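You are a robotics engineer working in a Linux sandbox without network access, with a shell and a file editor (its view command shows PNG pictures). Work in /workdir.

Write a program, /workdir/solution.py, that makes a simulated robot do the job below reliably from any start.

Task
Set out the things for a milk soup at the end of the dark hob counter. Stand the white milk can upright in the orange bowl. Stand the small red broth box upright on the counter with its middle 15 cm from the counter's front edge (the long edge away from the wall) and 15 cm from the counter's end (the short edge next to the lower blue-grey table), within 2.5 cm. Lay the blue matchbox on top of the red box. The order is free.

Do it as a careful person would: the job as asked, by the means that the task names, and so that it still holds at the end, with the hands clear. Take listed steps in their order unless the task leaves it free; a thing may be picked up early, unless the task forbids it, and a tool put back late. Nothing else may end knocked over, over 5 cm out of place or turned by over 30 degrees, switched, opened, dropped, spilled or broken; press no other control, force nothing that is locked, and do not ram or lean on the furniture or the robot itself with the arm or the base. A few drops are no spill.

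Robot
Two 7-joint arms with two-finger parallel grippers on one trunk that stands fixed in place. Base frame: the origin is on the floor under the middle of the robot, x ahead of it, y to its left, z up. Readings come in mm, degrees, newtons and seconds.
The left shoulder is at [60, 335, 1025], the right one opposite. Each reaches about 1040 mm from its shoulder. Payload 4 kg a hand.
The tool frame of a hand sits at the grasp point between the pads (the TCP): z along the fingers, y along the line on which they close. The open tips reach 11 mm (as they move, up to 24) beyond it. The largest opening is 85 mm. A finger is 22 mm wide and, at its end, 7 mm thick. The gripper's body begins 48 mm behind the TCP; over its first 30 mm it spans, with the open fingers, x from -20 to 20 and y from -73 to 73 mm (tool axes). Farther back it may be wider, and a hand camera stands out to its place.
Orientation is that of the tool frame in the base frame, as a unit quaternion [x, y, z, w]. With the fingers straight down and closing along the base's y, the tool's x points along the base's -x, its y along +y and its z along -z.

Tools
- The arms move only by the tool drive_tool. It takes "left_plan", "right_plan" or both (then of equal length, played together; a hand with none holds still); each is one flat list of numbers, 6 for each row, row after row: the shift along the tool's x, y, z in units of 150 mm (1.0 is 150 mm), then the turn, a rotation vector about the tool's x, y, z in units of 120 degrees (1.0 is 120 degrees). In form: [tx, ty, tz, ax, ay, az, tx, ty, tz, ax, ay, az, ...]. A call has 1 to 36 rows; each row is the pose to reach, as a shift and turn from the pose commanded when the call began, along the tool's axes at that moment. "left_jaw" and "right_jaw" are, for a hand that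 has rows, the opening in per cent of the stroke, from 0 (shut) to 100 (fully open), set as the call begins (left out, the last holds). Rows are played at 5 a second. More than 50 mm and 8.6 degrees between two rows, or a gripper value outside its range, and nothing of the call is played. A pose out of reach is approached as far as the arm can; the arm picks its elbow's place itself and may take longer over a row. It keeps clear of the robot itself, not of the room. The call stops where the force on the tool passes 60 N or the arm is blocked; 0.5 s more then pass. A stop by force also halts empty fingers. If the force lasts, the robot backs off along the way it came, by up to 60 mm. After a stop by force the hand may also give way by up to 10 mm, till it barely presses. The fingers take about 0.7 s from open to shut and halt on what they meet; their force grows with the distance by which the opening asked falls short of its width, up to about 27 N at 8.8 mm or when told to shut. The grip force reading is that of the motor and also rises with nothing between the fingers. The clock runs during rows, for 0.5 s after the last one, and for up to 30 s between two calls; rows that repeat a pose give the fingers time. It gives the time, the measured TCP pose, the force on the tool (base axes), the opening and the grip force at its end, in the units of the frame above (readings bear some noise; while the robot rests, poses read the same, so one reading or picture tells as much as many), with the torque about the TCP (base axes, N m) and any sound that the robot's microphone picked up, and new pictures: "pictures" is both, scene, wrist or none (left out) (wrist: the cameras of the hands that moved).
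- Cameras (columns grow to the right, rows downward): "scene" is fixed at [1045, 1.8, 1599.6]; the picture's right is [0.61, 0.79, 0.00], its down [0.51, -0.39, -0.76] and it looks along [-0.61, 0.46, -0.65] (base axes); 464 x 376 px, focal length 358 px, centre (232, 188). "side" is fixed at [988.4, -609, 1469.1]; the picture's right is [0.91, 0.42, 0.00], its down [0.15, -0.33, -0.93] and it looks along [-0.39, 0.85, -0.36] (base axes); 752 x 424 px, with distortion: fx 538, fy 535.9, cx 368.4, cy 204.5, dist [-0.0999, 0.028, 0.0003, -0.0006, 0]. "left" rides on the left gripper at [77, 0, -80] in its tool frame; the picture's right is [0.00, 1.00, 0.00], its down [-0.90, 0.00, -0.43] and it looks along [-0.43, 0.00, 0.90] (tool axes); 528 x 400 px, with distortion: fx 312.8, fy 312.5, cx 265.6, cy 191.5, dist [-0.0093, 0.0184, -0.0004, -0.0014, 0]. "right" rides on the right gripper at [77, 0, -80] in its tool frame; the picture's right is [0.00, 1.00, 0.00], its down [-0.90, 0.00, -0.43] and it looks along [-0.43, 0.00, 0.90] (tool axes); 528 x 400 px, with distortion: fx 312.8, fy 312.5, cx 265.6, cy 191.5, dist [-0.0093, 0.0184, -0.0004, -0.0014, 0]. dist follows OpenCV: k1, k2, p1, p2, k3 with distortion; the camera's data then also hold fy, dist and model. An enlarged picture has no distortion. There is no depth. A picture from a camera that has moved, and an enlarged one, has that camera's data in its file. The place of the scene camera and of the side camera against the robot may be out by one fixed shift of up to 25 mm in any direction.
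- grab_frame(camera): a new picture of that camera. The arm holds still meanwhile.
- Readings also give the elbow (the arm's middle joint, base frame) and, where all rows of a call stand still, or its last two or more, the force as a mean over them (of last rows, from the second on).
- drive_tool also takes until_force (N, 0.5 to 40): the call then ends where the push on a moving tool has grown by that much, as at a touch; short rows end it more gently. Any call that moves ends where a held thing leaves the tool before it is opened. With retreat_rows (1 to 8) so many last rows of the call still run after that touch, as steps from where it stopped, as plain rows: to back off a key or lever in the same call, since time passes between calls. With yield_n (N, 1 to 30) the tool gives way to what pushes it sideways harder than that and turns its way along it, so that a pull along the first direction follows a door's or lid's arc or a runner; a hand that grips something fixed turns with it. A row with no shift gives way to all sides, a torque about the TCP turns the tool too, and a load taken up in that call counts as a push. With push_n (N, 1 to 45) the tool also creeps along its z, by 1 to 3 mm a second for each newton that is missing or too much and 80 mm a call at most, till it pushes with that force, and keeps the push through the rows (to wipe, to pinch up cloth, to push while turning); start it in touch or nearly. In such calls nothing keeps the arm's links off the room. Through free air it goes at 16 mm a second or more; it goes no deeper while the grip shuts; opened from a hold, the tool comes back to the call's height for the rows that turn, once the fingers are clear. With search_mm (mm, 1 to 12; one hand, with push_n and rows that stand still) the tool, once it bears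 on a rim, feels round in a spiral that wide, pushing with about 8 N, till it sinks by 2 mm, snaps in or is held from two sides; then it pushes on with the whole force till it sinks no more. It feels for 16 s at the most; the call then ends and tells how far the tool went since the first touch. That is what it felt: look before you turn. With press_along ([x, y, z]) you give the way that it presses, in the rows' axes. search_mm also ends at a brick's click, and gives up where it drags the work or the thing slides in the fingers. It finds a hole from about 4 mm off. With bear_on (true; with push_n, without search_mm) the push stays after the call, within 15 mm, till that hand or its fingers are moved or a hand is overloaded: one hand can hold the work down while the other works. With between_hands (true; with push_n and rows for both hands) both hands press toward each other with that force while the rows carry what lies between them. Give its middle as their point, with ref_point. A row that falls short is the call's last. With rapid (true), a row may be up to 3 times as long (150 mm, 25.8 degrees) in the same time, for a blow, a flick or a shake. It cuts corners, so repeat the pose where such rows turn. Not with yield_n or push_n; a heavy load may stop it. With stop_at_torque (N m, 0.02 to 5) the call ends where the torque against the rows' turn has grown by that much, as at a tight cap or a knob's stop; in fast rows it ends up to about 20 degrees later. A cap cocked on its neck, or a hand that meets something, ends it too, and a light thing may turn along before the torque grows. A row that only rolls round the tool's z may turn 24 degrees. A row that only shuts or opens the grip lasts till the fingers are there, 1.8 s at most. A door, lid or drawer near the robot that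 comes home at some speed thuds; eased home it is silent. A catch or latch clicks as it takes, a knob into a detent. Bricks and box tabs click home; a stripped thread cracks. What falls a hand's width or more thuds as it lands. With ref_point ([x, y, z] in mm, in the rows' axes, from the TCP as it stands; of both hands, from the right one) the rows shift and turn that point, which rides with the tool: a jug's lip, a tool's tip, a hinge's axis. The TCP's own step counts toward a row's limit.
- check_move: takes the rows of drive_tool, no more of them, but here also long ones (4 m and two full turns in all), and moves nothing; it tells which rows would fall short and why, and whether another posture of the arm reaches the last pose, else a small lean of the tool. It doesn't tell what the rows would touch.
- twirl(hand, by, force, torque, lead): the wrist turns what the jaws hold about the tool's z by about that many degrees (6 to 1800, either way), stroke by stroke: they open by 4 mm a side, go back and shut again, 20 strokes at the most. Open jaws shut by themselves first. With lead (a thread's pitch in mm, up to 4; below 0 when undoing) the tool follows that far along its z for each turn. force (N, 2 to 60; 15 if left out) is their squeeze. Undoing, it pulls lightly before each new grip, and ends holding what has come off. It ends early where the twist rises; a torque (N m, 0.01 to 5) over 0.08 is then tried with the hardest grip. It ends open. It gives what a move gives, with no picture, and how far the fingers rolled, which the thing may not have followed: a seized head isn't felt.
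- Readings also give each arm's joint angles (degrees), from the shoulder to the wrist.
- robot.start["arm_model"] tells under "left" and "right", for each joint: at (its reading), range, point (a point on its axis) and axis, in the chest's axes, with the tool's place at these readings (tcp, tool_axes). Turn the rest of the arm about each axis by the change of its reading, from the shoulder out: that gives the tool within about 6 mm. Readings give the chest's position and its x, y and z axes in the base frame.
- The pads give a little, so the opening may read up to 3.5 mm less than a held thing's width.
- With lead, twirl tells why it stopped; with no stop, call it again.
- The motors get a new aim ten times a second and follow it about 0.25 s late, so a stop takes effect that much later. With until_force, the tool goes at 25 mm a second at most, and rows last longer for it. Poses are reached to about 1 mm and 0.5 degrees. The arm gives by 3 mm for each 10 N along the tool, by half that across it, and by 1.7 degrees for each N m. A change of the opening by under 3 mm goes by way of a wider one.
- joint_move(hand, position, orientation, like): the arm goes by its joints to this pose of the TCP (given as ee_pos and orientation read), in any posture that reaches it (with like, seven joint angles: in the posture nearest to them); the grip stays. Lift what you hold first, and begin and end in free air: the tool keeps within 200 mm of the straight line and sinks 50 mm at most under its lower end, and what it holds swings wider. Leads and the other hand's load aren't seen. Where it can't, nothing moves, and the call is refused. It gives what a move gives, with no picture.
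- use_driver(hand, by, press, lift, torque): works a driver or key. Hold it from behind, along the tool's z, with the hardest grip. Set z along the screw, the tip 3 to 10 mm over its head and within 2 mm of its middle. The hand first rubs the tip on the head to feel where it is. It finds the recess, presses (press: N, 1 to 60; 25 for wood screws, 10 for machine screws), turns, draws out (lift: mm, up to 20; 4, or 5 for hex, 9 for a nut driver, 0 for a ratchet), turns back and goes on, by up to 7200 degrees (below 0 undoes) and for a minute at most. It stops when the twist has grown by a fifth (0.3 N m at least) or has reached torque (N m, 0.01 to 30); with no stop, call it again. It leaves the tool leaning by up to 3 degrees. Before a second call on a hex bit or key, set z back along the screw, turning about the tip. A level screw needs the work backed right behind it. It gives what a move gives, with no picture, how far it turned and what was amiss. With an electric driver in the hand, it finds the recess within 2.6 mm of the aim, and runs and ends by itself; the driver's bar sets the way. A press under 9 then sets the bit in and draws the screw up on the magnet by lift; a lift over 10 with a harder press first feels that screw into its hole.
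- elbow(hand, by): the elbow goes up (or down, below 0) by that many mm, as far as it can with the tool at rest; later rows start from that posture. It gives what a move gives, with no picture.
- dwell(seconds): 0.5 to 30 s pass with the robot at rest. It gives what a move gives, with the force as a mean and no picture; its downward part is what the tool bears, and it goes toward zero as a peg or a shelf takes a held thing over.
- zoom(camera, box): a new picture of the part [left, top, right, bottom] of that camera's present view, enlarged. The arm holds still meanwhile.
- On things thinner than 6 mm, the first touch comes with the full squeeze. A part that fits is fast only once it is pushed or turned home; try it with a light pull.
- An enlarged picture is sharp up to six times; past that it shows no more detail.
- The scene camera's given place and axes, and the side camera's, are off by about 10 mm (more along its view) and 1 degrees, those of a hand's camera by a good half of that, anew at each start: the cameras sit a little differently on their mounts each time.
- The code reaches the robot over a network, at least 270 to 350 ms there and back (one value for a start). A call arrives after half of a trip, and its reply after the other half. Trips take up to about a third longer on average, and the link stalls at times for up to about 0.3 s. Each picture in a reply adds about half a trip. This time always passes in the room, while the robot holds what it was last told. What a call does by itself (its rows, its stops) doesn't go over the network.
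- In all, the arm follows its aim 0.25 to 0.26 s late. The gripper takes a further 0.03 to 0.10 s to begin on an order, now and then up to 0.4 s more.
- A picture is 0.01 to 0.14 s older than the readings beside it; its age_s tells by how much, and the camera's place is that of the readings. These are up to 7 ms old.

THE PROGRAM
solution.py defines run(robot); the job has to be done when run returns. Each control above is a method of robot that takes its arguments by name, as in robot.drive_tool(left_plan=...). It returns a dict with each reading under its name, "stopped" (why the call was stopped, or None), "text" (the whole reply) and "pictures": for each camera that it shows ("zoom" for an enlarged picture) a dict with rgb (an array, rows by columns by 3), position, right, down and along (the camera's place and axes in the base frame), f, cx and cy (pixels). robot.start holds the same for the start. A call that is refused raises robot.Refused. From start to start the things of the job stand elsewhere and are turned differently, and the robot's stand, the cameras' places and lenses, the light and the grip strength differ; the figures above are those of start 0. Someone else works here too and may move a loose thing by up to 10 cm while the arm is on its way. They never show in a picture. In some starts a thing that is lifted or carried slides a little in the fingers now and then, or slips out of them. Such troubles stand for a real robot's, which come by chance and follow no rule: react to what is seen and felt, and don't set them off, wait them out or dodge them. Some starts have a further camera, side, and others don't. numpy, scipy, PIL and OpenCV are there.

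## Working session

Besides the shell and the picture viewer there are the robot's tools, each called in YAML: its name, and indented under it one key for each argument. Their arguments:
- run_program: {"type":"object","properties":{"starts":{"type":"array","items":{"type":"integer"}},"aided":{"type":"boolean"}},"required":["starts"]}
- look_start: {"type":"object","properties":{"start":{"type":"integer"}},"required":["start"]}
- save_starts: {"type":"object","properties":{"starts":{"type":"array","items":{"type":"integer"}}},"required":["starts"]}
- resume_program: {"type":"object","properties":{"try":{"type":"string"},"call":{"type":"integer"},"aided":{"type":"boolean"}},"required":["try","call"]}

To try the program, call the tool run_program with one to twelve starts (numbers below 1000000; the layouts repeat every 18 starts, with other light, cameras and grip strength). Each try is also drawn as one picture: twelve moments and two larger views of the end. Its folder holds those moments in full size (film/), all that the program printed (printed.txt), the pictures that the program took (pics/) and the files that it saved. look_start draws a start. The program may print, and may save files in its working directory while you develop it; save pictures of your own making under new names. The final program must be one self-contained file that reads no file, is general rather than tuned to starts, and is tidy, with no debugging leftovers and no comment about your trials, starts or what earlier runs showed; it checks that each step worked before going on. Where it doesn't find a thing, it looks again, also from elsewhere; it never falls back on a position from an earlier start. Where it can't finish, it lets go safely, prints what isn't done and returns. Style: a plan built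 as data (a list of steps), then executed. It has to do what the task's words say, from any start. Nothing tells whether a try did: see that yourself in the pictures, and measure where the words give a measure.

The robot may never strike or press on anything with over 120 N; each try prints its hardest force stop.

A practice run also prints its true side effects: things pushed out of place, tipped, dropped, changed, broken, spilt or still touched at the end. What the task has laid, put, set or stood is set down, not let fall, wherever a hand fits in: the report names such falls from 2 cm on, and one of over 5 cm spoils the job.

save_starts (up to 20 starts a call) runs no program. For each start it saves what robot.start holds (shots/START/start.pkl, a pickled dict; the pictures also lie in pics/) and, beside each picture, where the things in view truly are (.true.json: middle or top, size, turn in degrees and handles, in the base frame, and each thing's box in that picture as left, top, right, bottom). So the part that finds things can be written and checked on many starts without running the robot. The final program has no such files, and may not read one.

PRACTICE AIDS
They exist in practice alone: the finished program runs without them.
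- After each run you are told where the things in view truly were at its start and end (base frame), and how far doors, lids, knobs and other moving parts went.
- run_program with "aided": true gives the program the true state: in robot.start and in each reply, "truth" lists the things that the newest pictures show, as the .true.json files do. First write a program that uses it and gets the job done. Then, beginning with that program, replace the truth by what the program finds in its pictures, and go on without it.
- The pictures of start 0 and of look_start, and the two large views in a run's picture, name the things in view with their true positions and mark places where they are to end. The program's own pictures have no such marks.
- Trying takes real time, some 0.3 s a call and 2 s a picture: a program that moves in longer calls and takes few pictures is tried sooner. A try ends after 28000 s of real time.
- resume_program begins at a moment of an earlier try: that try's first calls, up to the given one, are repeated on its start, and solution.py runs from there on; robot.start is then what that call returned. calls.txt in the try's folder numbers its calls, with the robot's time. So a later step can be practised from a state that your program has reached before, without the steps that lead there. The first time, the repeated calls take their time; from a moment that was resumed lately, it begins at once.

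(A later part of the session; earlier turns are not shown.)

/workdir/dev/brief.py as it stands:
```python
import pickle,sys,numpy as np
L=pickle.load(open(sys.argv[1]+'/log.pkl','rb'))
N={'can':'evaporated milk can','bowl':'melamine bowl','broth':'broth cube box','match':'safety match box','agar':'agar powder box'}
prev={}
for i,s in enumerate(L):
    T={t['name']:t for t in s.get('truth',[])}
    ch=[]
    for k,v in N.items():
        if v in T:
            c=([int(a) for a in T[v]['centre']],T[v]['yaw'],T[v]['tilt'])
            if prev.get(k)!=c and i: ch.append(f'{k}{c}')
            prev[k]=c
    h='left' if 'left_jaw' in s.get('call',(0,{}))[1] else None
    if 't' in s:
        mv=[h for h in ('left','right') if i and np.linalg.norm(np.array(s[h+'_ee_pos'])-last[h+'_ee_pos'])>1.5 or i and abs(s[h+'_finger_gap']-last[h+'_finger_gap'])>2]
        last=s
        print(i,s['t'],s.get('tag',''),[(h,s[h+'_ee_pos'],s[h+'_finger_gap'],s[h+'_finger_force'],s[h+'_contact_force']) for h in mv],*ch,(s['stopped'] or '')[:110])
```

```bash
cd /workdir; for s in 16004 17007 14002 15006 13001 12005; do echo == $s; python dev/brief.py runs/012_start$s | awk '$1>=55' | grep -E "can\(|bowl\(|match\(|left the tool" | cut -c1-230 | head -28; done
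```

```text
== 16004
60 206.0  [('right', [909.2, -36.9, 977.6], 73.9, 29.0, [1.1, 0.8, 3.0])] can([913, -35, 950], -41.0, 0) 
61 208.4  [('right', [908.3, -36.1, 998.0], 73.9, 28.1, [-0.8, 0.3, -4.1])] can([912, -34, 970], -41.0, 0) 
63 212.4  [('right', [809.9, -49.9, 1069.0], 0.0, 21.0, [-0.4, 0.5, 0.0])] can([855, -69, 950], -46.0, 0) stopped in row 12 (right hand): the held thing left the tool; the commanded pose is now the measured one
77 250.7  [('left', [852.2, -69.4, 974.8], 73.7, 29.1, [-0.9, 1.8, 0.0])] can([856, -70, 950], -47.0, 0) 
78 253.1  [('left', [851.7, -69.8, 996.0], 73.7, 29.0, [-0.7, -0.3, -4.2])] can([855, -71, 971], -47.0, 0) 
80 256.7  [('left', [804.1, 46.5, 1045.5], 0.0, 24.0, [0.0, 2.8, 0.7])] can([835, -3, 950], -71.0, 0) stopped in row 10 (left hand): the held thing left the tool; the commanded pose is now the measured one
94 294.0  [('left', [832.8, -5.9, 972.5], 74.1, 29.0, [-0.1, -1.0, 0.6])] can([835, -7, 950], -71.0, 0) 
95 296.4  [('left', [833.2, -4.9, 992.6], 74.1, 28.8, [0.2, 0.2, -4.3])] can([836, -6, 970], -71.0, 0) 
97 302.8  [('left', [709.7, -66.6, 1036.6], 74.1, 29.1, [-0.3, 0.2, -4.8])] can([712, -66, 1014], -41.0, 0) 
100 307.7  [('left', [710.2, -66.0, 986.4], 74.1, 28.5, [0.2, 0.7, -3.6])] can([713, -65, 964], -42.0, 0) 
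101 310.8  [('left', [710.2, -65.8, 976.5], 74.1, 28.9, [-0.7, -0.6, -3.3])] can([713, -65, 954], -42.0, 0) stopped in row 11 (left hand): the force on the tool changed by as much as was asked; the commanded pose now l
135 403.3  [('right', [514.4, 100.9, 954.0], 54.2, 28.4, [0.6, 0.6, -0.3])] match([517, 103, 931], 120.0, 0) 
137 408.1  [('right', [528.4, -47.9, 1009.4], 54.2, 28.1, [0.2, -0.8, 0.2])] match([531, -50, 986], 60.0, 0) 
140 412.3  [('right', [527.8, -48.2, 990.2], 54.2, 27.7, [-0.6, 0.3, -0.7])] match([531, -50, 967], 60.0, 1) 
141 415.3  [('right', [528.2, -48.2, 981.5], 54.2, 28.2, [-0.2, -0.3, 1.6])] match([532, -50, 958], 60.0, 0) stopped in row 11 (right hand): the force on the tool changed by as much as was asked; the commanded pose now 
142 417.7  [('right', [528.2, -48.2, 981.5], 73.0, 0.0, [-0.1, 0.3, -0.4])] match([531, -50, 958], 60.0, 0) 
== 17007
57 197.3  [('right', [816.7, -245.7, 1048.0], 85.0, 0.1, [0.1, 0.2, -0.9])] can([938, -223, 950], 116.0, 0) 
76 253.1  [('right', [935.8, -223.1, 998.4], 73.2, 40.2, [0.2, -0.1, 2.4])] can([938, -223, 950], 119.0, 0) 
78 257.6  [('right', [751.9, -137.9, 1032.5], 0.0, 31.1, [0.5, 0.5, 2.4])] can([820, -166, 950], 123.0, 0) stopped in row 14 (right hand): the held thing left the tool; the commanded pose is now the measured one
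96 312.5  [('right', [819.6, -166.5, 989.7], 74.1, 41.0, [-0.6, -0.2, -4.6])] can([820, -167, 971], 123.0, 0) 
98 318.1  [('right', [622.2, -75.2, 1033.5], 74.1, 40.2, [0.2, 0.2, -5.2])] can([622, -75, 1011], 135.0, 0) 
101 323.2  [('right', [623.0, -78.2, 981.6], 74.1, 39.9, [0.0, -1.0, -4.0])] can([623, -78, 960], 135.0, 0) 
102 325.8  [('right', [622.2, -78.5, 976.2], 74.1, 40.1, [0.7, 0.5, -2.9])] can([622, -78, 954], 135.0, 0) bowl([623, -78, 931], -107.0, 0) stopped in row 9 (right hand): the force on the tool changed by as much as was asked; the 
103 328.1  [('right', [622.3, -78.4, 976.2], 85.2, 0.1, [-0.2, 0.2, 0.1])] can([622, -79, 954], 135.0, 0) 
137 425.0  [('right', [515.5, 56.5, 932.6], 35.3, 40.4, [0.0, -1.0, 0.6])] match([513, 55, 908], 28.0, 1) 
138 427.4  [('right', [515.1, 56.0, 954.7], 35.3, 39.9, [-0.3, 0.2, 0.0])] match([513, 55, 930], 28.0, 1) 
140 431.8  [('right', [482.7, -129.0, 1012.6], 35.3, 39.7, [0.4, -0.4, -1.1])] match([480, -128, 988], -25.0, 0) 
== 14002
60 208.8  [('left', [772.0, -111.5, 971.2], 73.1, 23.1, [1.3, 1.2, 0.4])] can([774, -113, 950], -38.0, 0) 
61 211.4  [('left', [771.8, -112.0, 993.6], 73.1, 22.5, [-0.2, 0.0, -3.7])] can([773, -113, 972], -38.0, 0) 
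63 216.2  [('left', [655.2, -23.9, 1066.0], 73.1, 22.6, [0.3, 0.3, -3.8])] can([656, -26, 1045], -49.0, 0) 
64 218.4  [('left', [655.1, -24.6, 1066.3], 85.2, 0.1, [0.1, -0.9, 0.0])] can([843, 103, 937], 31.0, 90) bowl([530, 50, 931], -163.0, 0) broth([552, 136, 925], 171.0, 0) 
65 220.9  [('left', [656.0, -24.3, 1107.6], 85.2, 0.0, [0.7, 0.2, -0.4])] can([949, 166, 937], -150.0, 90) 
148 519.1  [('left', [453.1, 162.2, 928.7], 35.6, 22.8, [0.8, 0.9, 0.3])] match([469, 150, 908], 142.0, 0) 
149 521.6  [('left', [452.4, 162.3, 950.9], 35.6, 22.7, [-0.3, 0.2, 0.3])] match([468, 150, 930], 142.0, 0) 
151 527.4  [('left', [461.2, -46.0, 1008.6], 35.6, 22.6, [0.8, -0.9, 0.3])] match([480, -52, 988], 164.0, 1) 
154 531.8  [('left', [459.7, -46.4, 988.6], 35.6, 22.7, [-0.2, 0.0, -0.4])] match([479, -52, 968], 164.0, 1) 
155 535.0  [('left', [458.9, -46.2, 978.7], 35.6, 22.6, [-0.8, 0.6, 0.6])] broth([479, -50, 925], 165.0, 0) match([478, -52, 958], 164.0, 1) stopped in row 12 (left hand): the force on the tool changed by as much as was asked; the
156 537.3  [('left', [458.9, -46.2, 978.8], 54.0, 0.1, [-0.1, 0.5, -0.1])] match([478, -52, 958], 164.0, 0) 
== 15006
63 216.8  [('left', [849.9, 61.1, 974.3], 73.9, 36.2, [2.0, 2.3, 2.8])] can([852, 61, 950], 56.0, 0) 
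64 219.2  [('left', [849.4, 60.4, 995.1], 73.9, 37.1, [1.3, 0.3, -4.6])] can([851, 60, 971], 56.0, 0) 
66 223.9  [('left', [737.6, -48.4, 1064.5], 73.9, 37.3, [0.5, 0.7, -5.0])] can([739, -49, 1040], 46.0, 0) 
67 226.2  [('left', [737.7, -48.4, 1065.2], 85.2, 0.0, [-0.2, -1.3, 0.6])] can([766, -28, 950], 73.0, 0) bowl([612, -94, 931], -130.0, 0) 
85 275.0  [('left', [764.7, -27.4, 990.1], 73.7, 36.8, [0.3, 0.2, -4.1])] can([766, -28, 972], 73.0, 0) 
87 281.6  [('left', [611.0, -93.2, 1031.2], 73.7, 36.7, [0.6, -0.4, -4.9])] can([613, -95, 1013], 58.0, 0) 
90 286.5  [('left', [610.6, -93.9, 982.9], 73.7, 36.5, [0.2, -0.2, -4.2])] can([612, -96, 964], 58.0, 0) 
91 289.7  [('left', [610.7, -92.9, 972.5], 73.7, 36.5, [-0.2, 0.2, -2.2])] can([612, -94, 954], 58.0, 0) stopped in row 12 (left hand): the force on the tool changed by as much as was asked; the commanded pose now l
92 292.0  [('left', [610.2, -93.8, 972.4], 85.4, 0.0, [-0.5, 0.4, 0.4])] can([612, -95, 954], 58.0, 0) 
126 393.9  [('right', [403.6, 145.0, 932.1], 35.1, 36.8, [-0.1, 0.1, 0.6])] match([403, 146, 908], 136.0, 0) 
127 396.4  [('right', [402.6, 144.7, 954.0], 35.1, 36.6, [0.1, -0.2, -0.2])] match([402, 146, 930], 136.0, 0) 
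129 401.5  [('right', [483.7, -49.0, 1013.7], 35.1, 36.4, [0.0, 0.4, -0.7])] match([483, -48, 990], 118.0, 0) 
132 406.1  [('right', [483.2, -48.5, 991.5], 35.1, 36.6, [0.2, 1.5, -0.7])] match([483, -47, 967], 118.0, 0) 
133 409.1  [('right', [482.6, -47.5, 982.0], 35.1, 36.5, [0.4, 0.7, 0.9])] match([482, -47, 958], 118.0, 0) stopped in row 11 (right hand): the force on the tool changed by as much as was asked; the commanded pose now 
== 13001
65 227.5  [('right', [912.2, -46.0, 976.3], 73.6, 31.2, [3.1, -0.6, 2.8])] can([916, -46, 950], 113.0, 0) 
66 229.9  [('right', [912.4, -45.6, 997.8], 73.6, 30.4, [-0.6, -1.1, -4.4])] can([916, -45, 971], 113.0, 0) 
68 237.3  [('right', [566.1, 56.6, 1069.2], 73.6, 31.2, [-0.1, 0.4, -4.6])] can([568, 60, 1043], 171.0, 1) 
69 239.5  [('right', [565.7, 56.7, 1069.0], 85.3, 0.1, [-1.0, 0.3, -0.1])] can([557, 49, 954], 176.0, 0) bowl([557, 49, 931], 101.0, 0) 
87 291.8  [('right', [552.8, 49.9, 970.3], 75.3, 30.6, [-1.4, -0.1, 2.6])] can([557, 50, 954], 177.0, 0) 
88 294.2  [('right', [552.5, 49.1, 991.8], 74.5, 28.0, [-1.5, -0.6, -4.4])] can([557, 50, 975], 177.0, 1) 
90 296.8  [('right', [553.0, 51.3, 978.7], 74.5, 27.8, [0.1, 0.6, -5.3])] can([557, 51, 962], 177.0, 1) 
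91 299.4  [('right', [552.5, 49.7, 971.6], 74.5, 28.2, [0.5, 0.6, -2.8])] can([557, 50, 955], 177.0, 1) bowl([557, 51, 931], 100.0, 0) stopped in row 9 (right hand): the force on the tool changed by as much as was asked; the comma
92 301.6  [('right', [552.1, 50.4, 971.6], 85.1, 0.2, [0.8, -0.7, 0.0])] can([557, 50, 954], 177.0, 0) 
104 335.6  [('right', [555.8, 49.3, 970.0], 76.2, 30.3, [0.7, 0.0, -0.2])] can([556, 50, 954], 177.0, 0) 
105 338.1  [('right', [555.3, 49.0, 991.2], 76.2, 29.6, [0.3, 0.4, -4.4])] can([556, 50, 975], 177.0, 0) bowl([556, 51, 931], 100.0, 0) 
106 341.0  [('right', [555.2, 51.3, 1029.6], 76.2, 30.0, [-0.1, -0.4, -4.0])] can([555, 52, 1014], 177.0, 0) 
109 345.9  [('right', [556.3, 49.9, 977.8], 76.2, 30.0, [-0.6, 0.9, -4.6])] can([557, 51, 962], 177.0, 0) 
110 348.8  [('right', [556.3, 50.8, 969.7], 76.2, 30.5, [0.2, -1.2, -2.1])] can([557, 52, 954], 177.0, 0) stopped in row 11 (right hand): the force on the tool changed by as much as was asked; the commanded pose now 
144 445.9  [('right', [478.3, 161.4, 929.8], 54.1, 30.7, [1.0, 0.4, 2.6])] match([478, 164, 908], -180.0, 0) 
145 448.3  [('right', [479.1, 161.3, 951.4], 54.1, 30.4, [-0.6, -0.4, -0.1])] match([479, 164, 930], -180.0, 0) 
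147 454.9  [('right', [527.4, -101.8, 1008.4], 54.1, 31.1, [0.2, 0.6, 0.3])] match([530, -100, 987], 134.0, 1) 
150 459.2  [('right', [528.7, -98.5, 990.9], 54.1, 30.6, [0.2, -0.7, -0.8])] match([531, -96, 969], 134.0, 0) 
151 462.8  [('right', [527.9, -99.3, 979.8], 54.1, 30.3, [-0.5, -0.5, 1.3])] match([530, -97, 958], 135.0, 0) stopped in row 13 (right hand): the force on the tool changed by as much as was asked; the commanded pose now 
== 12005
57 203.4  [('right', [793.2, -118.8, 1049.1], 85.4, 0.1, [1.0, 0.1, -0.6])] can([837, -211, 950], -18.0, 0) 
69 237.3  [('right', [835.0, -210.2, 943.3], 73.6, 36.5, [-1.3, -0.7, 1.9])] can([837, -210, 950], -18.0, 0) 
70 239.8  [('right', [835.4, -210.3, 964.4], 73.6, 36.3, [0.0, 0.9, -4.4])] can([838, -210, 971], -18.0, 0) 
72 245.1  [('right', [790.7, -136.6, 980.0], 73.6, 35.5, [-0.4, 1.0, -5.1])] can([795, -134, 978], 6.0, 57) 
73 247.1  [('right', [791.8, -134.1, 966.8], 73.6, 35.6, [-1.0, 0.8, -4.5])] can([796, -131, 964], 7.0, 57) 
74 249.8  [('right', [790.7, -135.3, 960.5], 73.6, 35.4, [0.6, -0.4, -1.5])] can([795, -133, 958], 6.0, 57) stopped in row 9 (right hand): the force on the tool changed by as much as was asked; the commanded pose now l
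75 252.0  [('right', [790.6, -135.3, 960.4], 85.2, 0.1, [-0.2, 0.1, 0.1])] can([820, -122, 937], -61.0, 90) 
90 301.9  [('right', [798.7, -135.7, 938.7], 73.3, 36.7, [0.4, 0.6, 2.2])] can([822, -123, 937], -61.0, 90) 
91 304.4  [('right', [798.3, -135.2, 959.6], 73.3, 36.7, [-0.5, 0.1, -4.2])] can([821, -123, 957], -60.0, 90) 
93 311.0  [('right', [632.4, -185.9, 969.0], 67.9, 34.8, [1.2, 1.1, 7.5])] can([649, -212, 937], -149.0, 90) 
94 312.5  [] can([648, -212, 937], -149.0, 90) stopped in row 3 (right hand): the force on the tool changed by as much as was asked; the commanded pose now l
110 365.3  [('right', [649.4, -213.6, 963.3], 73.1, 36.4, [-0.2, -0.8, -4.9])] can([649, -212, 960], -149.0, 90) 
112 368.7  [('right', [641.3, -209.8, 960.0], 73.1, 36.8, [0.8, -0.5, -4.7])] can([642, -208, 957], -179.0, 90) 
113 370.8  [('right', [642.2, -207.3, 949.9], 73.1, 36.5, [0.3, -0.7, -3.7])] can([642, -206, 947], -180.0, 90) 
114 373.8  [('right', [642.7, -207.9, 940.0], 73.1, 36.9, [-0.1, 0.0, -3.7])] can([643, -206, 937], -179.0, 90) stopped in row 11 (right hand): the force on the tool changed by as much as was asked; the commanded pose now 
128 424.2  [('right', [641.9, -210.6, 962.1], 73.2, 37.2, [0.3, -0.5, -3.4])] can([642, -206, 958], -179.0, 90) 
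130 431.4  [('right', [642.4, -207.5, 961.3], 73.2, 36.6, [0.2, 0.4, -4.1])] can([645, -211, 957], 32.0, 90) 
131 433.5  [('right', [642.2, -208.5, 949.4], 73.2, 36.3, [0.1, -0.3, -5.2])] can([644, -212, 945], 33.0, 90) 
132 436.6  [('right', [642.5, -209.5, 941.0], 73.2, 36.4, [0.3, 0.4, -2.8])] can([645, -213, 937], 31.0, 90) stopped in row 11 (right hand): the force on the tool changed by as much as was asked; the commanded pose now 
147 487.1  [('right', [627.5, -186.3, 962.3], 73.2, 36.7, [0.5, -0.2, -3.2])] can([644, -214, 958], 32.0, 90) 
149 495.8  [('right', [606.7, -45.9, 1046.5], 73.2, 36.2, [0.0, -1.3, -4.1])] can([611, -47, 1015], -24.0, 0) 
152 500.7  [('right', [606.1, -43.8, 996.2], 73.2, 36.1, [1.0, 0.3, -4.2])] can([611, -45, 964], -24.0, 1) 
153 504.1  [('right', [606.3, -44.4, 986.0], 73.2, 36.6, [-0.4, 0.5, -2.9])] can([611, -46, 954], -24.0, 0) bowl([611, -45, 931], -82.0, 0) stopped in row 13 (right hand): the force on the tool changed by as much as was asked; the
188 605.5  [('right', [392.4, 43.4, 932.9], 35.2, 36.2, [-0.3, 0.0, 2.3])] match([391, 44, 908], -18.0, 0) 
189 608.0  [('right', [393.5, 42.9, 954.1], 35.2, 36.0, [0.7, -0.3, -0.5])] match([392, 44, 929], -18.0, 0) 
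191 613.4  [('right', [480.8, -148.0, 1011.6], 35.2, 36.3, [0.5, 0.5, 0.7])] match([480, -149, 987], 74.0, 1) 
194 617.5  [('right', [483.0, -147.2, 991.5], 35.2, 36.3, [0.1, 0.3, -0.6])] match([483, -149, 967], 74.0, 1) 
195 620.4  [('right', [482.6, -147.7, 982.9], 35.2, 36.2, [-0.3, 0.1, 0.2])] match([482, -149, 958], 75.0, 0) stopped in row 11 (right hand): the force on the tool changed by as much as was asked; the commanded pose now 
```

View /workdir/runs/012_start17007/film.png

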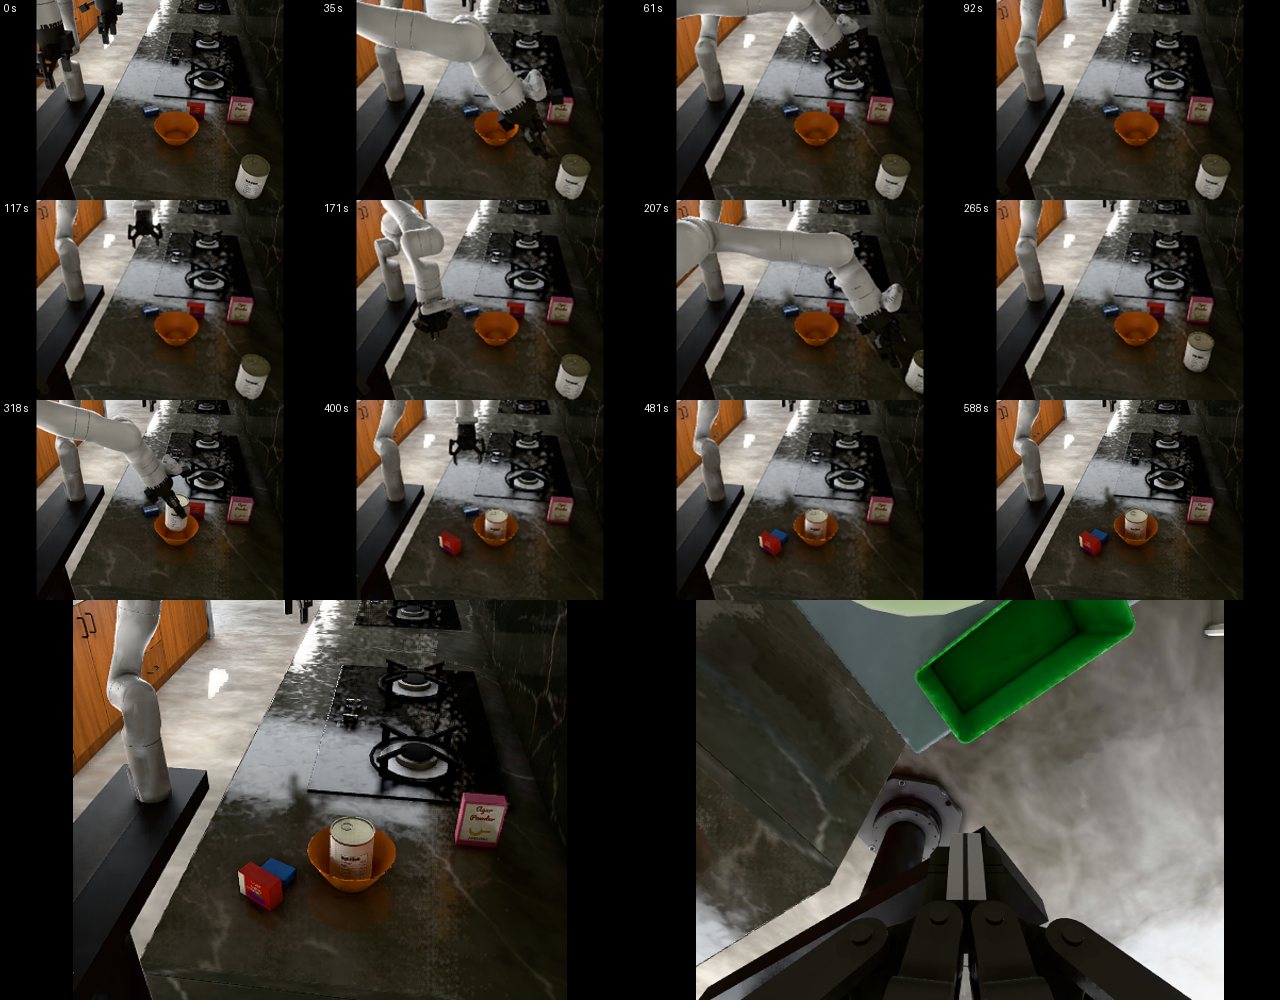

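```bash
cd /workdir; wc -l dev/parts/*; cat dev/parts/1_head.py dev/parts/5_plan.py
```

```text
  246 dev/parts/1_head.py
  262 dev/parts/2_vision.py
   69 dev/parts/3_corner.py
  133 dev/parts/4_arms.py
  279 dev/parts/5_plan.py
  369 dev/parts/6_job.py
 1358 total
"""Sets out the things for a milk soup: can in the bowl, broth box on its spot, matchbox on top.

Lengths are in mm and angles in degrees. A pose is a 4 x 4 matrix in the base frame.
The counter's own frame sits in its front corner, with x toward the wall and y along the
front edge, away from the end.
"""
import itertools
from collections import namedtuple
from functools import lru_cache

import cv2
import numpy as np
from scipy import ndimage
from scipy.optimize import least_squares
from scipy.spatial.transform import Rotation

# ---------------------------------------------------------------- the job and the things

SPOT = (150.0, 150.0)  # the broth box's middle, from the front edge and from the end

# The plan: each step is a method of Job with its arguments.
PREPARATION = [("clear_hands",), ("find_things",), ("calibrate",), ("find_corner",), ("feel_counter",)]
TASK = [("put", "can", "bowl"), ("put", "broth", "spot"), ("put", "match", "broth")]
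FINISH = [("clear_hands",)]
CARRIERS = {name: where for _, name, where in TASK if where != "spot"}
TRIES, ROUNDS = 8, 3
TOLERANCE = {"bowl": 7.0, "spot": 12.0, "broth": 9.0}

# Ways to look with a hand camera: distance, slant from the vertical and roll.
CLOSE_LOOKS = [(280, 22, 0), (280, 42, 0), (280, 32, 35), (280, 5, -35)]
CALIBRATION_LOOKS = [
    ("bowl", 380, 0, -65), ("agar", 340, 25, 0), ("broth", 270, 0, -70),
    ("match", 360, 35, 0), ("match", 260, 0, 70), ("bowl", 300, 5, 65),
]

# size: length, width and height. foot: a round thing's radius at its foot.
# colour: hue, its spread and the least saturation. tips: the axes it can tip over about.
Kind = namedtuple("Kind", "label size foot colour tips")
KINDS = {
    "bowl": Kind("orange bowl", (150, 150, 62), 40, (23, 9, 0.62), ""),
    "broth": Kind("red broth box", (70, 30, 50), 0, (2, 9, 0.58), "xy"),
    "match": Kind("blue matchbox", (55, 36, 16), 0, (212, 14, 0.38), "x"),
    "agar": Kind("pink box", (75, 30, 100), 0, (340, 13, 0.28), ""),
    "can": Kind("white milk can", (74, 74, 100), 37, None, "y"),
}
BOWL_FLOOR = 4.0
USUAL_WORKTOP = 900.0  # only the first guess of a height that is then measured
COUNTER_DEPTH = 670.0
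FREE_LENGTH = 460.0  # bare counter between the end and the hob
HOB_HEIGHT = 50.0
TABLE_CLUTTER = 115.0  # how far the things on the lower table may rise above the counter
SAFE_HEIGHT = 135.0  # an empty hand travels this high, over all things wherever they stand
CARRY_HEIGHT, CARRY_MARGIN = 22.0, 12.0  # a load travels this far over the counter and from things
SAG_ALLOWANCE = 15.0  # and higher by this over things, in case it slides down in the fingers

HANDS = ("left", "right")
SIDE = {"left": 1, "right": -1}
UPPER_ARM, FOREARM, WRIST_TO_TCP = 420.8, 314.4, 309.5
PARKED_JOINTS = [-35, 15, 0, 70, 0, 95, 0]
STROKE = 85.0
SHUT_TIPS = 24.0  # how far the shut fingertips reach beyond the tool point
OUT_OF_REACH = 25.0
UP = np.array([0.0, 0.0, 1.0])
FINGERS_DOWN = np.diag([1.0, -1.0, -1.0, 1.0])


class Setback(Exception):
    """An action did not work out; the step that asked for it may look again and retry."""


# ---------------------------------------------------------------- geometry

def shift(offset):
    offset = np.asarray(offset, float)
    pose = np.tile(np.eye(4), offset.shape[:-1] + (1, 1))
    pose[..., :3, 3] = offset
    return pose


def turn(axis, degrees):
    axis = np.eye(3)["xyz".index(axis)] if isinstance(axis, str) else axis
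    return swing(np.asarray(degrees, float)[..., None] * axis)


def swing(vector):
    """The pose that only turns, by a rotation vector in degrees."""
    pose = shift(np.zeros(np.shape(vector)))
    pose[..., :3, :3] = Rotation.from_rotvec(vector, degrees=True).as_matrix()
    return pose


def place(pose):
    return pose[..., :3, 3]


def attitude(pose):
    return shift(-place(pose)) @ pose


def carried(pose, points):
    """Points given in the frame of a pose (or of many), in the base frame."""
    return points @ np.swapaxes(pose[..., :3, :3], -1, -2) + place(pose)[..., None, :]


def seen_from(pose, points):
    return (points - place(pose)) @ pose[:3, :3]


def length(vector):
    return np.linalg.norm(vector, axis=-1)


def unit(vector):
    return vector / np.maximum(length(vector), 1e-9)[..., None]


def bearing(vector):
    return np.degrees(np.arctan2(vector[..., 1], vector[..., 0]))


def wrap(degrees):
    return (degrees + 180) % 360 - 180


def apart(a, b):
    """The distance and the angle between two poses."""
    cosine = (np.einsum("...ij,...ij", a[..., :3, :3], b[..., :3, :3]) - 1) / 2
    return length(place(a) - place(b)), np.degrees(np.arccos(np.clip(cosine, -1, 1)))


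def ramp(value, low, high):
    return np.clip((value - low) / (high - low), 0, 1)


def half_size(name):
    return np.array(KINDS[name].size) / 2


def half_height(name, pose):
    """How far a thing reaches below its middle when it is turned like this."""
    half, up = half_size(name), np.abs(pose[2, :3])
    if KINDS[name].foot:
        return half[2] * up[2] + half[0] * length(up[:2])
    return half @ up


def underside(name, pose):
    return pose[2, 3] - half_height(name, pose)


def resting(name, pose, level):
    """The same pose, raised or lowered so that the thing rests at this level."""
    return shift(UP * (level - underside(name, pose))) @ pose


def rest_attitudes(name):
    return [np.eye(4)] + [turn(axis, 90) for axis in KINDS[name].tips]


@lru_cache
def rings(name):
    """The corners of a thing's bottom and top, anticlockwise."""
    half, foot = half_size(name), KINDS[name].foot
    if not foot:
        corners = np.array([[1, 1, 0], [-1, 1, 0], [-1, -1, 0], [1, -1, 0]]) * half
        return corners - UP * half, corners + UP * half
    circle = turn("z", np.arange(0, 360, 10))[:, :3, 0]
    return circle * foot - UP * half, circle * half + UP * half


def block(low, high, spacing):
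    """Points on the faces of a box."""
    axes = [np.linspace(a, b, int(np.ceil(abs(b - a) / spacing)) + 1) for a, b in zip(low, high)]
    points = np.array(list(itertools.product(*axes)))
    return points[(np.isclose(points, low) | np.isclose(points, high)).any(1)]


@lru_cache
def skin(name):
    """Points on a thing's surface."""
    half = half_size(name)
    if not KINDS[name].foot:
        return block(-half, half, 8)
    low, high = rings(name)
    layers = list(np.linspace(low, high, 12))
    if name == "can":
        layers += [ring * (part, part, 1) for ring in (low, high) for part in (0.2, 0.45, 0.72)]
    return np.vstack(layers)


def distance_to(name, pose, points):
    """Signed distance from points to a thing; of the bowl only the upper part counts as hollow."""
    half, foot = half_size(name), KINDS[name].foot
    local = seen_from(pose, points)
    if foot:
        radius, height = length(local[..., :2]), local[..., 2]
        excess = np.stack([radius - half[0], np.abs(height) - half[2]], -1)
    else:
        excess = np.abs(local) - half
    distance = length(np.maximum(excess, 0)) + np.minimum(excess.max(-1), 0)
    if name == "bowl":
        slope = (half[0] - foot) / (2 * half[2])
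        flank = (radius - half[0] - 3 + slope * (half[2] - height)) / np.hypot(1, slope)
        hollow = np.minimum(-flank - 7, height - half[2] + 25)
        distance = np.maximum(distance, np.maximum(flank, hollow))
    return distance


def mismatch(name, a, b):
    """How far a thing's surface in one pose strays from its surface in another."""
    return distance_to(name, a, carried(b, skin(name))).max()


def finger_advance(gap):
    """How far the fingertips have moved forward from their fully open place."""
    return np.sqrt(57.15 ** 2 - (gap / 2 - 4.9) ** 2) - 43.0


@lru_cache
def finger_points(gap):
    y, z = gap / 2, finger_advance(gap)
    finger = np.vstack([
        block((-11, y, z - 3), (11, y + 7.5, z + 11), 7.5),
        block((-11, y, z - 27), (11, y + 13, z - 3), 8),
        block((-19, y + 1, z - 40), (19, y + 15, z - 28), 10),
        block((-15, y + 15, z - 48), (15, y + 31, z - 33), 8),
    ])
    link = block((-15, -6, 0), (15, 6, 0), 15)
    links = [link + p for p in np.linspace((0, y + 26, z - 48), (0, 55 + gap / 10, -68 - gap / 4), 5)]
    finger = np.vstack([finger] + links)
    return np.vstack([finger, finger * (1, -1, 1)])


@lru_cache
def hand_points(gap):
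    """Points on the fingers, gripper body, wrist and cameras, in the tool frame."""
    circle = turn("z", np.arange(0, 360, 30))[:, :3, 0]
    return np.vstack([
        finger_points(gap),
        block((-20, -min(gap / 2, 30), -78), (20, min(gap / 2, 30), -48), 11),
        np.vstack([circle * 46 - UP * z for z in range(82, 311, 25)]),
        block((-66, -20, -142), (-40, 20, -92), 20),
        block((58, -18, -125), (108, 18, -70), 19),
        block((40, -50, -195), (88, 50, -140), 28),
    ])



# ---------------------------------------------------------------- what is where

class Kitchen:
    """Where the counter and the things are believed to be."""

    def __init__(self):
        self.level, self.counter, self.things = USUAL_WORKTOP, None, {}

    def without(self, name):
        return {other: pose for other, pose in self.things.items() if other != name}

    def is_news(self, name, pose, beyond):
        known = self.things.get(name)
        return known is None or mismatch(name, known, pose) > beyond or known[:3, 2] @ pose[:3, 2] < 0

    def on_counter(self, point):
        if self.counter is None:
            return 200 < point[0] < 1150 and abs(point[1]) < 850
        x, y, _ = seen_from(self.counter, point)
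        return -20 < x < COUNTER_DEPTH + 20 and -20 < y < FREE_LENGTH + 150

    def counter_places(self, xs, ys):
        return carried(self.counter, np.array(list(itertools.product(xs, ys, [0.0]))))

    def wall_room(self, points):
        if self.counter is None:
            return np.full(points.shape[:-2], np.inf)
        return COUNTER_DEPTH - seen_from(self.counter, points)[..., 0].max(-1)

    def room(self, points, ignoring=None):
        """How far each set of points stays from the things, the hob and what stands past the end."""
        distances = [distance_to(name, pose, points) for name, pose in self.without(ignoring).items()]
        if self.counter is not None:
            x, y, z = np.moveaxis(seen_from(self.counter, points), -1, 0)
            distances += [np.maximum(z - HOB_HEIGHT, FREE_LENGTH - y), np.maximum(z - TABLE_CLUTTER, y + 40)]
        return np.min(distances, (0, -1)) if distances else np.full(points.shape[:-2], np.inf)

    def lifts_to_clear(self, points, load):
        """How far each set of points on a hand, with its load if any, must rise to pass safely."""
        lifts = np.maximum(self.level + (CARRY_HEIGHT if load else SAFE_HEIGHT) - points[..., 2].min(1), 0)
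        tight = np.ones(len(points), bool)
        while tight.any():
            sagged = points[tight] + UP * (lifts[tight, None, None] - SAG_ALLOWANCE)
            tight[tight] = self.room(sagged, load) < CARRY_MARGIN
            lifts += 6 * tight
        return lifts

    def seat(self, where):
        """The middle of the surface that is to carry a thing."""
        if where == "spot":
            return self.counter @ shift((*SPOT, 0))
        pose = self.things[where]
        height = BOWL_FLOOR - half_height(where, pose) if where == "bowl" else half_height(where, pose)
        return shift(place(pose) + UP * height) @ turn("z", bearing(pose[:3, 0]))

    def goals(self, name, where):
        """The poses in which a thing may end there."""
        turns = turn("z", (0, 180) if name == "match" else range(0, 360, 15))
        return self.seat(where) @ shift(UP * half_size(name)[2]) @ turns

    def rests_on(self, name, where, within):
        if name not in self.things or where not in self.things and where != "spot":
            return False
        pose = self.things[name]
        offset = place(pose) - UP * half_height(name, pose) - place(self.seat(where))
        return length(offset[:2]) < within and abs(offset[2]) < 6

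    def in_place(self, name, where):
        return self.rests_on(name, where, TOLERANCE[where]) and self.things[name][2, 2] > 0.98

    def free_places(self, name):
        """Poses in which a thing can be set down for the time being, well away from all else."""
        spot = place(self.seat("spot"))
        points = [point for point in self.counter_places(range(100, 451, 70), range(90, 400, 70))
                  if name == "broth" or length(point - spot) > 120]
        points.sort(key=lambda point: -min(self.room(point[None] + UP * 50, name), 130))
        rise = self.things[name][2, 2]
        if rise < -0.5:  # what lies upside down is turned over in two halves
            attitudes = turn("x", (90, -90))
        else:
            attitudes = [attitude(self.things[name])] + [np.eye(4)] * int(rise < 0.98)
        return np.array([resting(name, shift(point) @ turn("z", heading) @ rest, self.level)
                         for point in points[:5] for heading in range(0, 360, 30) for rest in attitudes])

    def cover(self, view, name, level):
        """A view's depth map of all that can hide a thing that rests on this level."""
        return view.depth_map({other: pose for other, pose in self.without(name).items()
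                               if pose[2, 3] + half_height(other, pose) > level + 5})

    def find_in(self, view, name, near=None, reach=100):
        """A thing's best fit in a view: where it was, where its colour shows, or around a point."""
        if KINDS[name].colour:
            lift = UP * half_size(name)[2]
            seeds = [point - lift for point in patches(view, name, self.level + lift[2]) if self.on_counter(point)]
            seeds, span = seeds[:4], 30
        else:
            seeds, span = list(filter(self.on_counter, np.r_[near[:2], self.level] + grid(FLAT, reach, 100))), 48
        fits = search(view, name, seeds, self.cover(view, name, self.level), rest_attitudes(name), span)
        if CARRIERS.get(name) in self.things:
            seat = place(self.seat(CARRIERS[name]))
            fits += search(view, name, [seat], self.cover(view, name, seat[2]), [np.eye(4)], 18)
        fits = [fit._replace(score=fit.score - 0.1 * (abs(fit.pose[2, 2]) < 0.98)) for fit in fits]
        known = self.things.get(name)
        if known is not None:
            fit = refine(view, name, known, self.cover(view, name, underside(name, known)))
            fits.append(fit._replace(score=fit.score + 0.03))
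        fits = [fit._replace(score=fit.score - stray_colour(view, name, fit.pose)) for fit in fits if fit.seen > 0.15]
        if not fits:
            return NOT_FOUND
        fit = max(fits, key=lambda f: f.score)
        cover = self.cover(view, name, underside(name, fit.pose))
        return fit._replace(pose=right_way_up(view, name, fit.pose, fit.pose if known is None else known, cover))

    def still_there(self, view, name):
        """False when a view shows that a thing is no longer where it was."""
        known = self.things[name]
        if best_nearby(view, name, known, self.cover(view, name, self.level), 2, ZERO, NO_TURN).seen < 0.3:
            return True
        fit = self.find_in(view, name, place(known), reach=0)
        return fit.match > FAINT_MATCH and length(place(fit.pose) - place(known)) < 12

    def notice_changes(self, view, besides):
        """Follows the coloured things that a view shows clearly in a new place."""
        for name in KINDS:
            if name not in besides and KINDS[name].colour:
                fit = self.find_in(view, name)
                if fit.score > 0.5 and fit.seen > 0.7 and self.is_news(name, fit.pose, 8):
                    self.things[name] = fit.pose


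# ---------------------------------------------------------------- choosing how to hold and move

Grips = namedtuple("Grips", "tool width cost")  # tool: the tool's pose in the thing's frame
Move = namedtuple("Move", "hand tool width goal")


def opening_for(width):
    return int(min(width + 18, STROKE))


def hover(tools):
    """The pose from which the fingers go in, and to which they back out."""
    return shift(UP * 35) @ tools @ shift(-UP * 50)


@lru_cache
def grips(name):
    """All ways to hold a thing with the palm clear of it, each with a cost for being less secure."""
    half = half_size(name)
    found = []
    if name == "can":
        sides, twins = [np.eye(4)], turn("z", range(0, 360, 15))
        offsets = [(along, 0, 3) for along in range(-32, 33, 4)]
    else:
        sides, twins = [np.eye(4), turn("z", 90), turn("x", 90)], None
        offsets = itertools.product([0], range(-18, 19, 9), np.arange(0, 38, 1.5))
    along, aside, back = np.transpose(list(offsets))
    for side in sides:
        width = int(2 * half @ np.abs(side[:3, 1]).round())
        pitches = turn("y", np.arange(0, 360, 7.5 if name == "can" else 10))[:, None]
        tools = (shift(UP * along[:, None]) @ side @ pitches @ shift(np.c_[aside, 0 * aside, -back])).reshape(-1, 4, 4)
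        palm = np.vstack([block((-20, -30, -52), (20, 30, -48), 10), block((58, -18, -90), (108, 18, -70), 19)])
        pad = block((-11, 0, -24), (11, 0, 9), 3) + UP * finger_advance(width)
        if name == "can":
            cost = np.abs(np.tile(along, len(pitches))) / 10
        else:
            cover = ramp(distance_to(name, np.eye(4), carried(tools, pad)), 1.5, -1.5).mean(1)
            lever = np.abs(np.tile(aside, len(pitches)))
            cost = np.where(cover > 0.15, 0.8 / (cover + 0.01) + lever / 7 + width / 20, np.inf)
        usable = np.isfinite(cost) & (distance_to(name, np.eye(4), carried(tools, palm)).min(1) > 5)
        for twin in twins if name == "can" else side @ turn("z", (0, 180)) @ side.T:
            found.append((twin @ tools[usable], np.full(usable.sum(), width), cost[usable]))
    return Grips(*(np.concatenate(column) for column in zip(*found)))


class Planner:
    """Chooses poses and paths that the arms reach and that keep clear of everything."""

    def __init__(self, arms, kitchen):
        self.arms, self.kitchen = arms, kitchen
        self.failed = []  # tool poses of moves that went wrong; others are tried first

    def look_pose(self, hand, body, target, distance, slant, roll):
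        """The easiest tool pose from which the hand's camera sees a target beyond the fingers."""
        outward = bearing(target - self.arms.shoulders[hand])
        swerve, more_slant, farther = np.transpose(list(itertools.product(
            (0, -20, 20, -45, 45, -70, 70), range(-30, 41, 10), (0, 40, 90))))
        sights = shift(target) @ turn("z", outward + swerve) @ turn("y", -slant - more_slant) @ FINGERS_DOWN
        eyes = sights @ shift(-UP * (distance + farther)[:, None]) @ turn("z", 90 + roll) @ turn("x", -12)
        tools = eyes @ np.linalg.inv(self.arms.eyes[hand])
        points = carried(tools, body)
        clear = (points[..., 2].min(1) > self.kitchen.level + SAFE_HEIGHT - 10) & (self.kitchen.wall_room(points) > 25)
        costs = self.arms.strain(hand, tools) + np.abs(swerve) / 20 + np.abs(more_slant) / 8 + farther / 30
        costs = np.where(clear, costs, np.inf)
        return costs.min(), tools[costs.argmin()]

    def route(self, hand, goal, body, load=None):
        """A path to a goal: over all things when empty, low and around them with a load."""
        line, kitchen = self.arms.line(hand, goal), self.kitchen
        bow = np.outer(np.sin(np.linspace(0, np.pi, len(line))), unit(np.cross(UP, line[-1, :3] - line[0, :3])))
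        options = []
        for detour in (0, -60, 60, -120, 120, -180, 180):
            path = line + np.c_[bow * detour, np.zeros((len(line), 4))]
            points = carried(from_state(path), body)
            lifts = ndimage.maximum_filter1d(kitchen.lifts_to_clear(points, load), 3)
            path[:, 2] += lifts
            cost = abs(detour) / 8 + lifts.mean() + 3 * self.arms.strain(hand, from_state(path)).max()
            cost += 10 * max(0, 10 - kitchen.wall_room(points).min())
            if load:
                cost += 3 * max(0, 70 - seen_from(kitchen.counter, path[:, :3])[:, :2].min())
            options.append((cost, path))
            if cost < 10:
                break
        return np.vstack([line[:1], min(options, key=lambda option: option[0])[1], line[-1:]])

    def reach_costs(self, hand, pose, holds):
        """Per grip: how hard it is for this hand to hold a thing in this pose."""
        costs = np.full(len(holds.cost), np.inf)
        rise = pose[2] @ holds.tool
        tilt = np.degrees(np.arccos(np.clip(-rise[:, 2], -1, 1)))
        tips = rise[:, 3] + rise[:, 2] * (11 + finger_advance(holds.width)) - 11 * np.abs(rise[:, 0])
        fit = (np.abs(rise[:, 1]) < 0.1) & (tilt < 81) & (rise[:, 0] > -0.55) & (tips > self.kitchen.level + 2.5)
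        if fit.any():
            tools = pose @ holds.tool[fit]
            strain = np.maximum(self.arms.strain(hand, tools), self.arms.strain(hand, hover(tools)))
            costs[fit] = np.where(strain < OUT_OF_REACH, strain + tilt[fit] / 35 - np.minimum(rise[fit, 0], 0), np.inf)
            for tool in self.failed:
                distance, angle = apart(tools, tool)
                costs[fit] += 1.5 * (distance < 25) * (angle < 20)
        return costs

    def crowding(self, name, tool, width):
        """A cost for how near the hand comes to anything else as it goes in and shuts."""
        points = np.vstack([carried(tool, hand_points(width)),
                            *carried(np.linspace(tool, hover(tool), 4), hand_points(opening_for(width)))])
        room = min(self.kitchen.room(points, name), self.kitchen.wall_room(points))
        if room < 2 or points[:, 2].min() < self.kitchen.level + 2:
            return np.inf
        return 10 * ramp(room, 14, 2) ** 2

    def best_move(self, name, goals, hand_costs, goal_costs=0, holds=None):
        """The best hand, grip and goal to bring a thing to one of the goals; `holds` if it is held."""
        start, held, hands = self.kitchen.things[name], holds is not None, list(hand_costs)
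        holds = holds if held else grips(name)
        picks = np.array([hand_costs[hand] + holds.cost + (0 if held else self.reach_costs(hand, start, holds))
                          for hand in hands])
        usable = np.isfinite(picks).any(0)
        holds = Grips(*(column[usable] for column in holds))
        costs = np.array([[self.reach_costs(hand, goal, holds) for hand in hands] for goal in goals]) + picks[:, usable]
        costs += np.reshape(goal_costs, (-1, 1, 1))

        @lru_cache(None)
        def crowding(goal, grip):
            return self.crowding(name, (start if goal is None else goals[goal]) @ holds.tool[grip], holds.width[grip])

        best, least = None, np.inf
        for index in np.argsort(costs, axis=None):
            goal, hand, grip = np.unravel_index(index, costs.shape)
            cost = costs[goal, hand, grip]
            if cost >= least or crowding.cache_info().currsize > (600 if best else 4000):
                break
            cost += 0 if held else crowding(None, grip)
            if cost < least and cost + crowding(goal, grip) < least:
                least = cost + crowding(goal, grip)
                best = Move(hands[hand], holds.tool[grip], holds.width[grip], goals[goal])
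        return best

    def move_by_stage(self, name, goals, hand_costs):
        """A move to a free place from which the goals can be reached with another grip."""
        holds, stages = grips(name), self.kitchen.free_places(name)
        onward = np.full(len(stages), np.inf)
        for hand in hand_costs:
            finish = holds.cost + np.min([self.reach_costs(hand, goal, holds) for goal in goals], 0)
            some = Grips(*(column[np.isfinite(finish)] for column in holds))
            costs = [self.reach_costs(hand, stage, some) + finish[np.isfinite(finish)] for stage in stages]
            onward = np.minimum(onward, np.min(costs, 1, initial=np.inf))
        return self.best_move(name, stages, hand_costs, onward)
```

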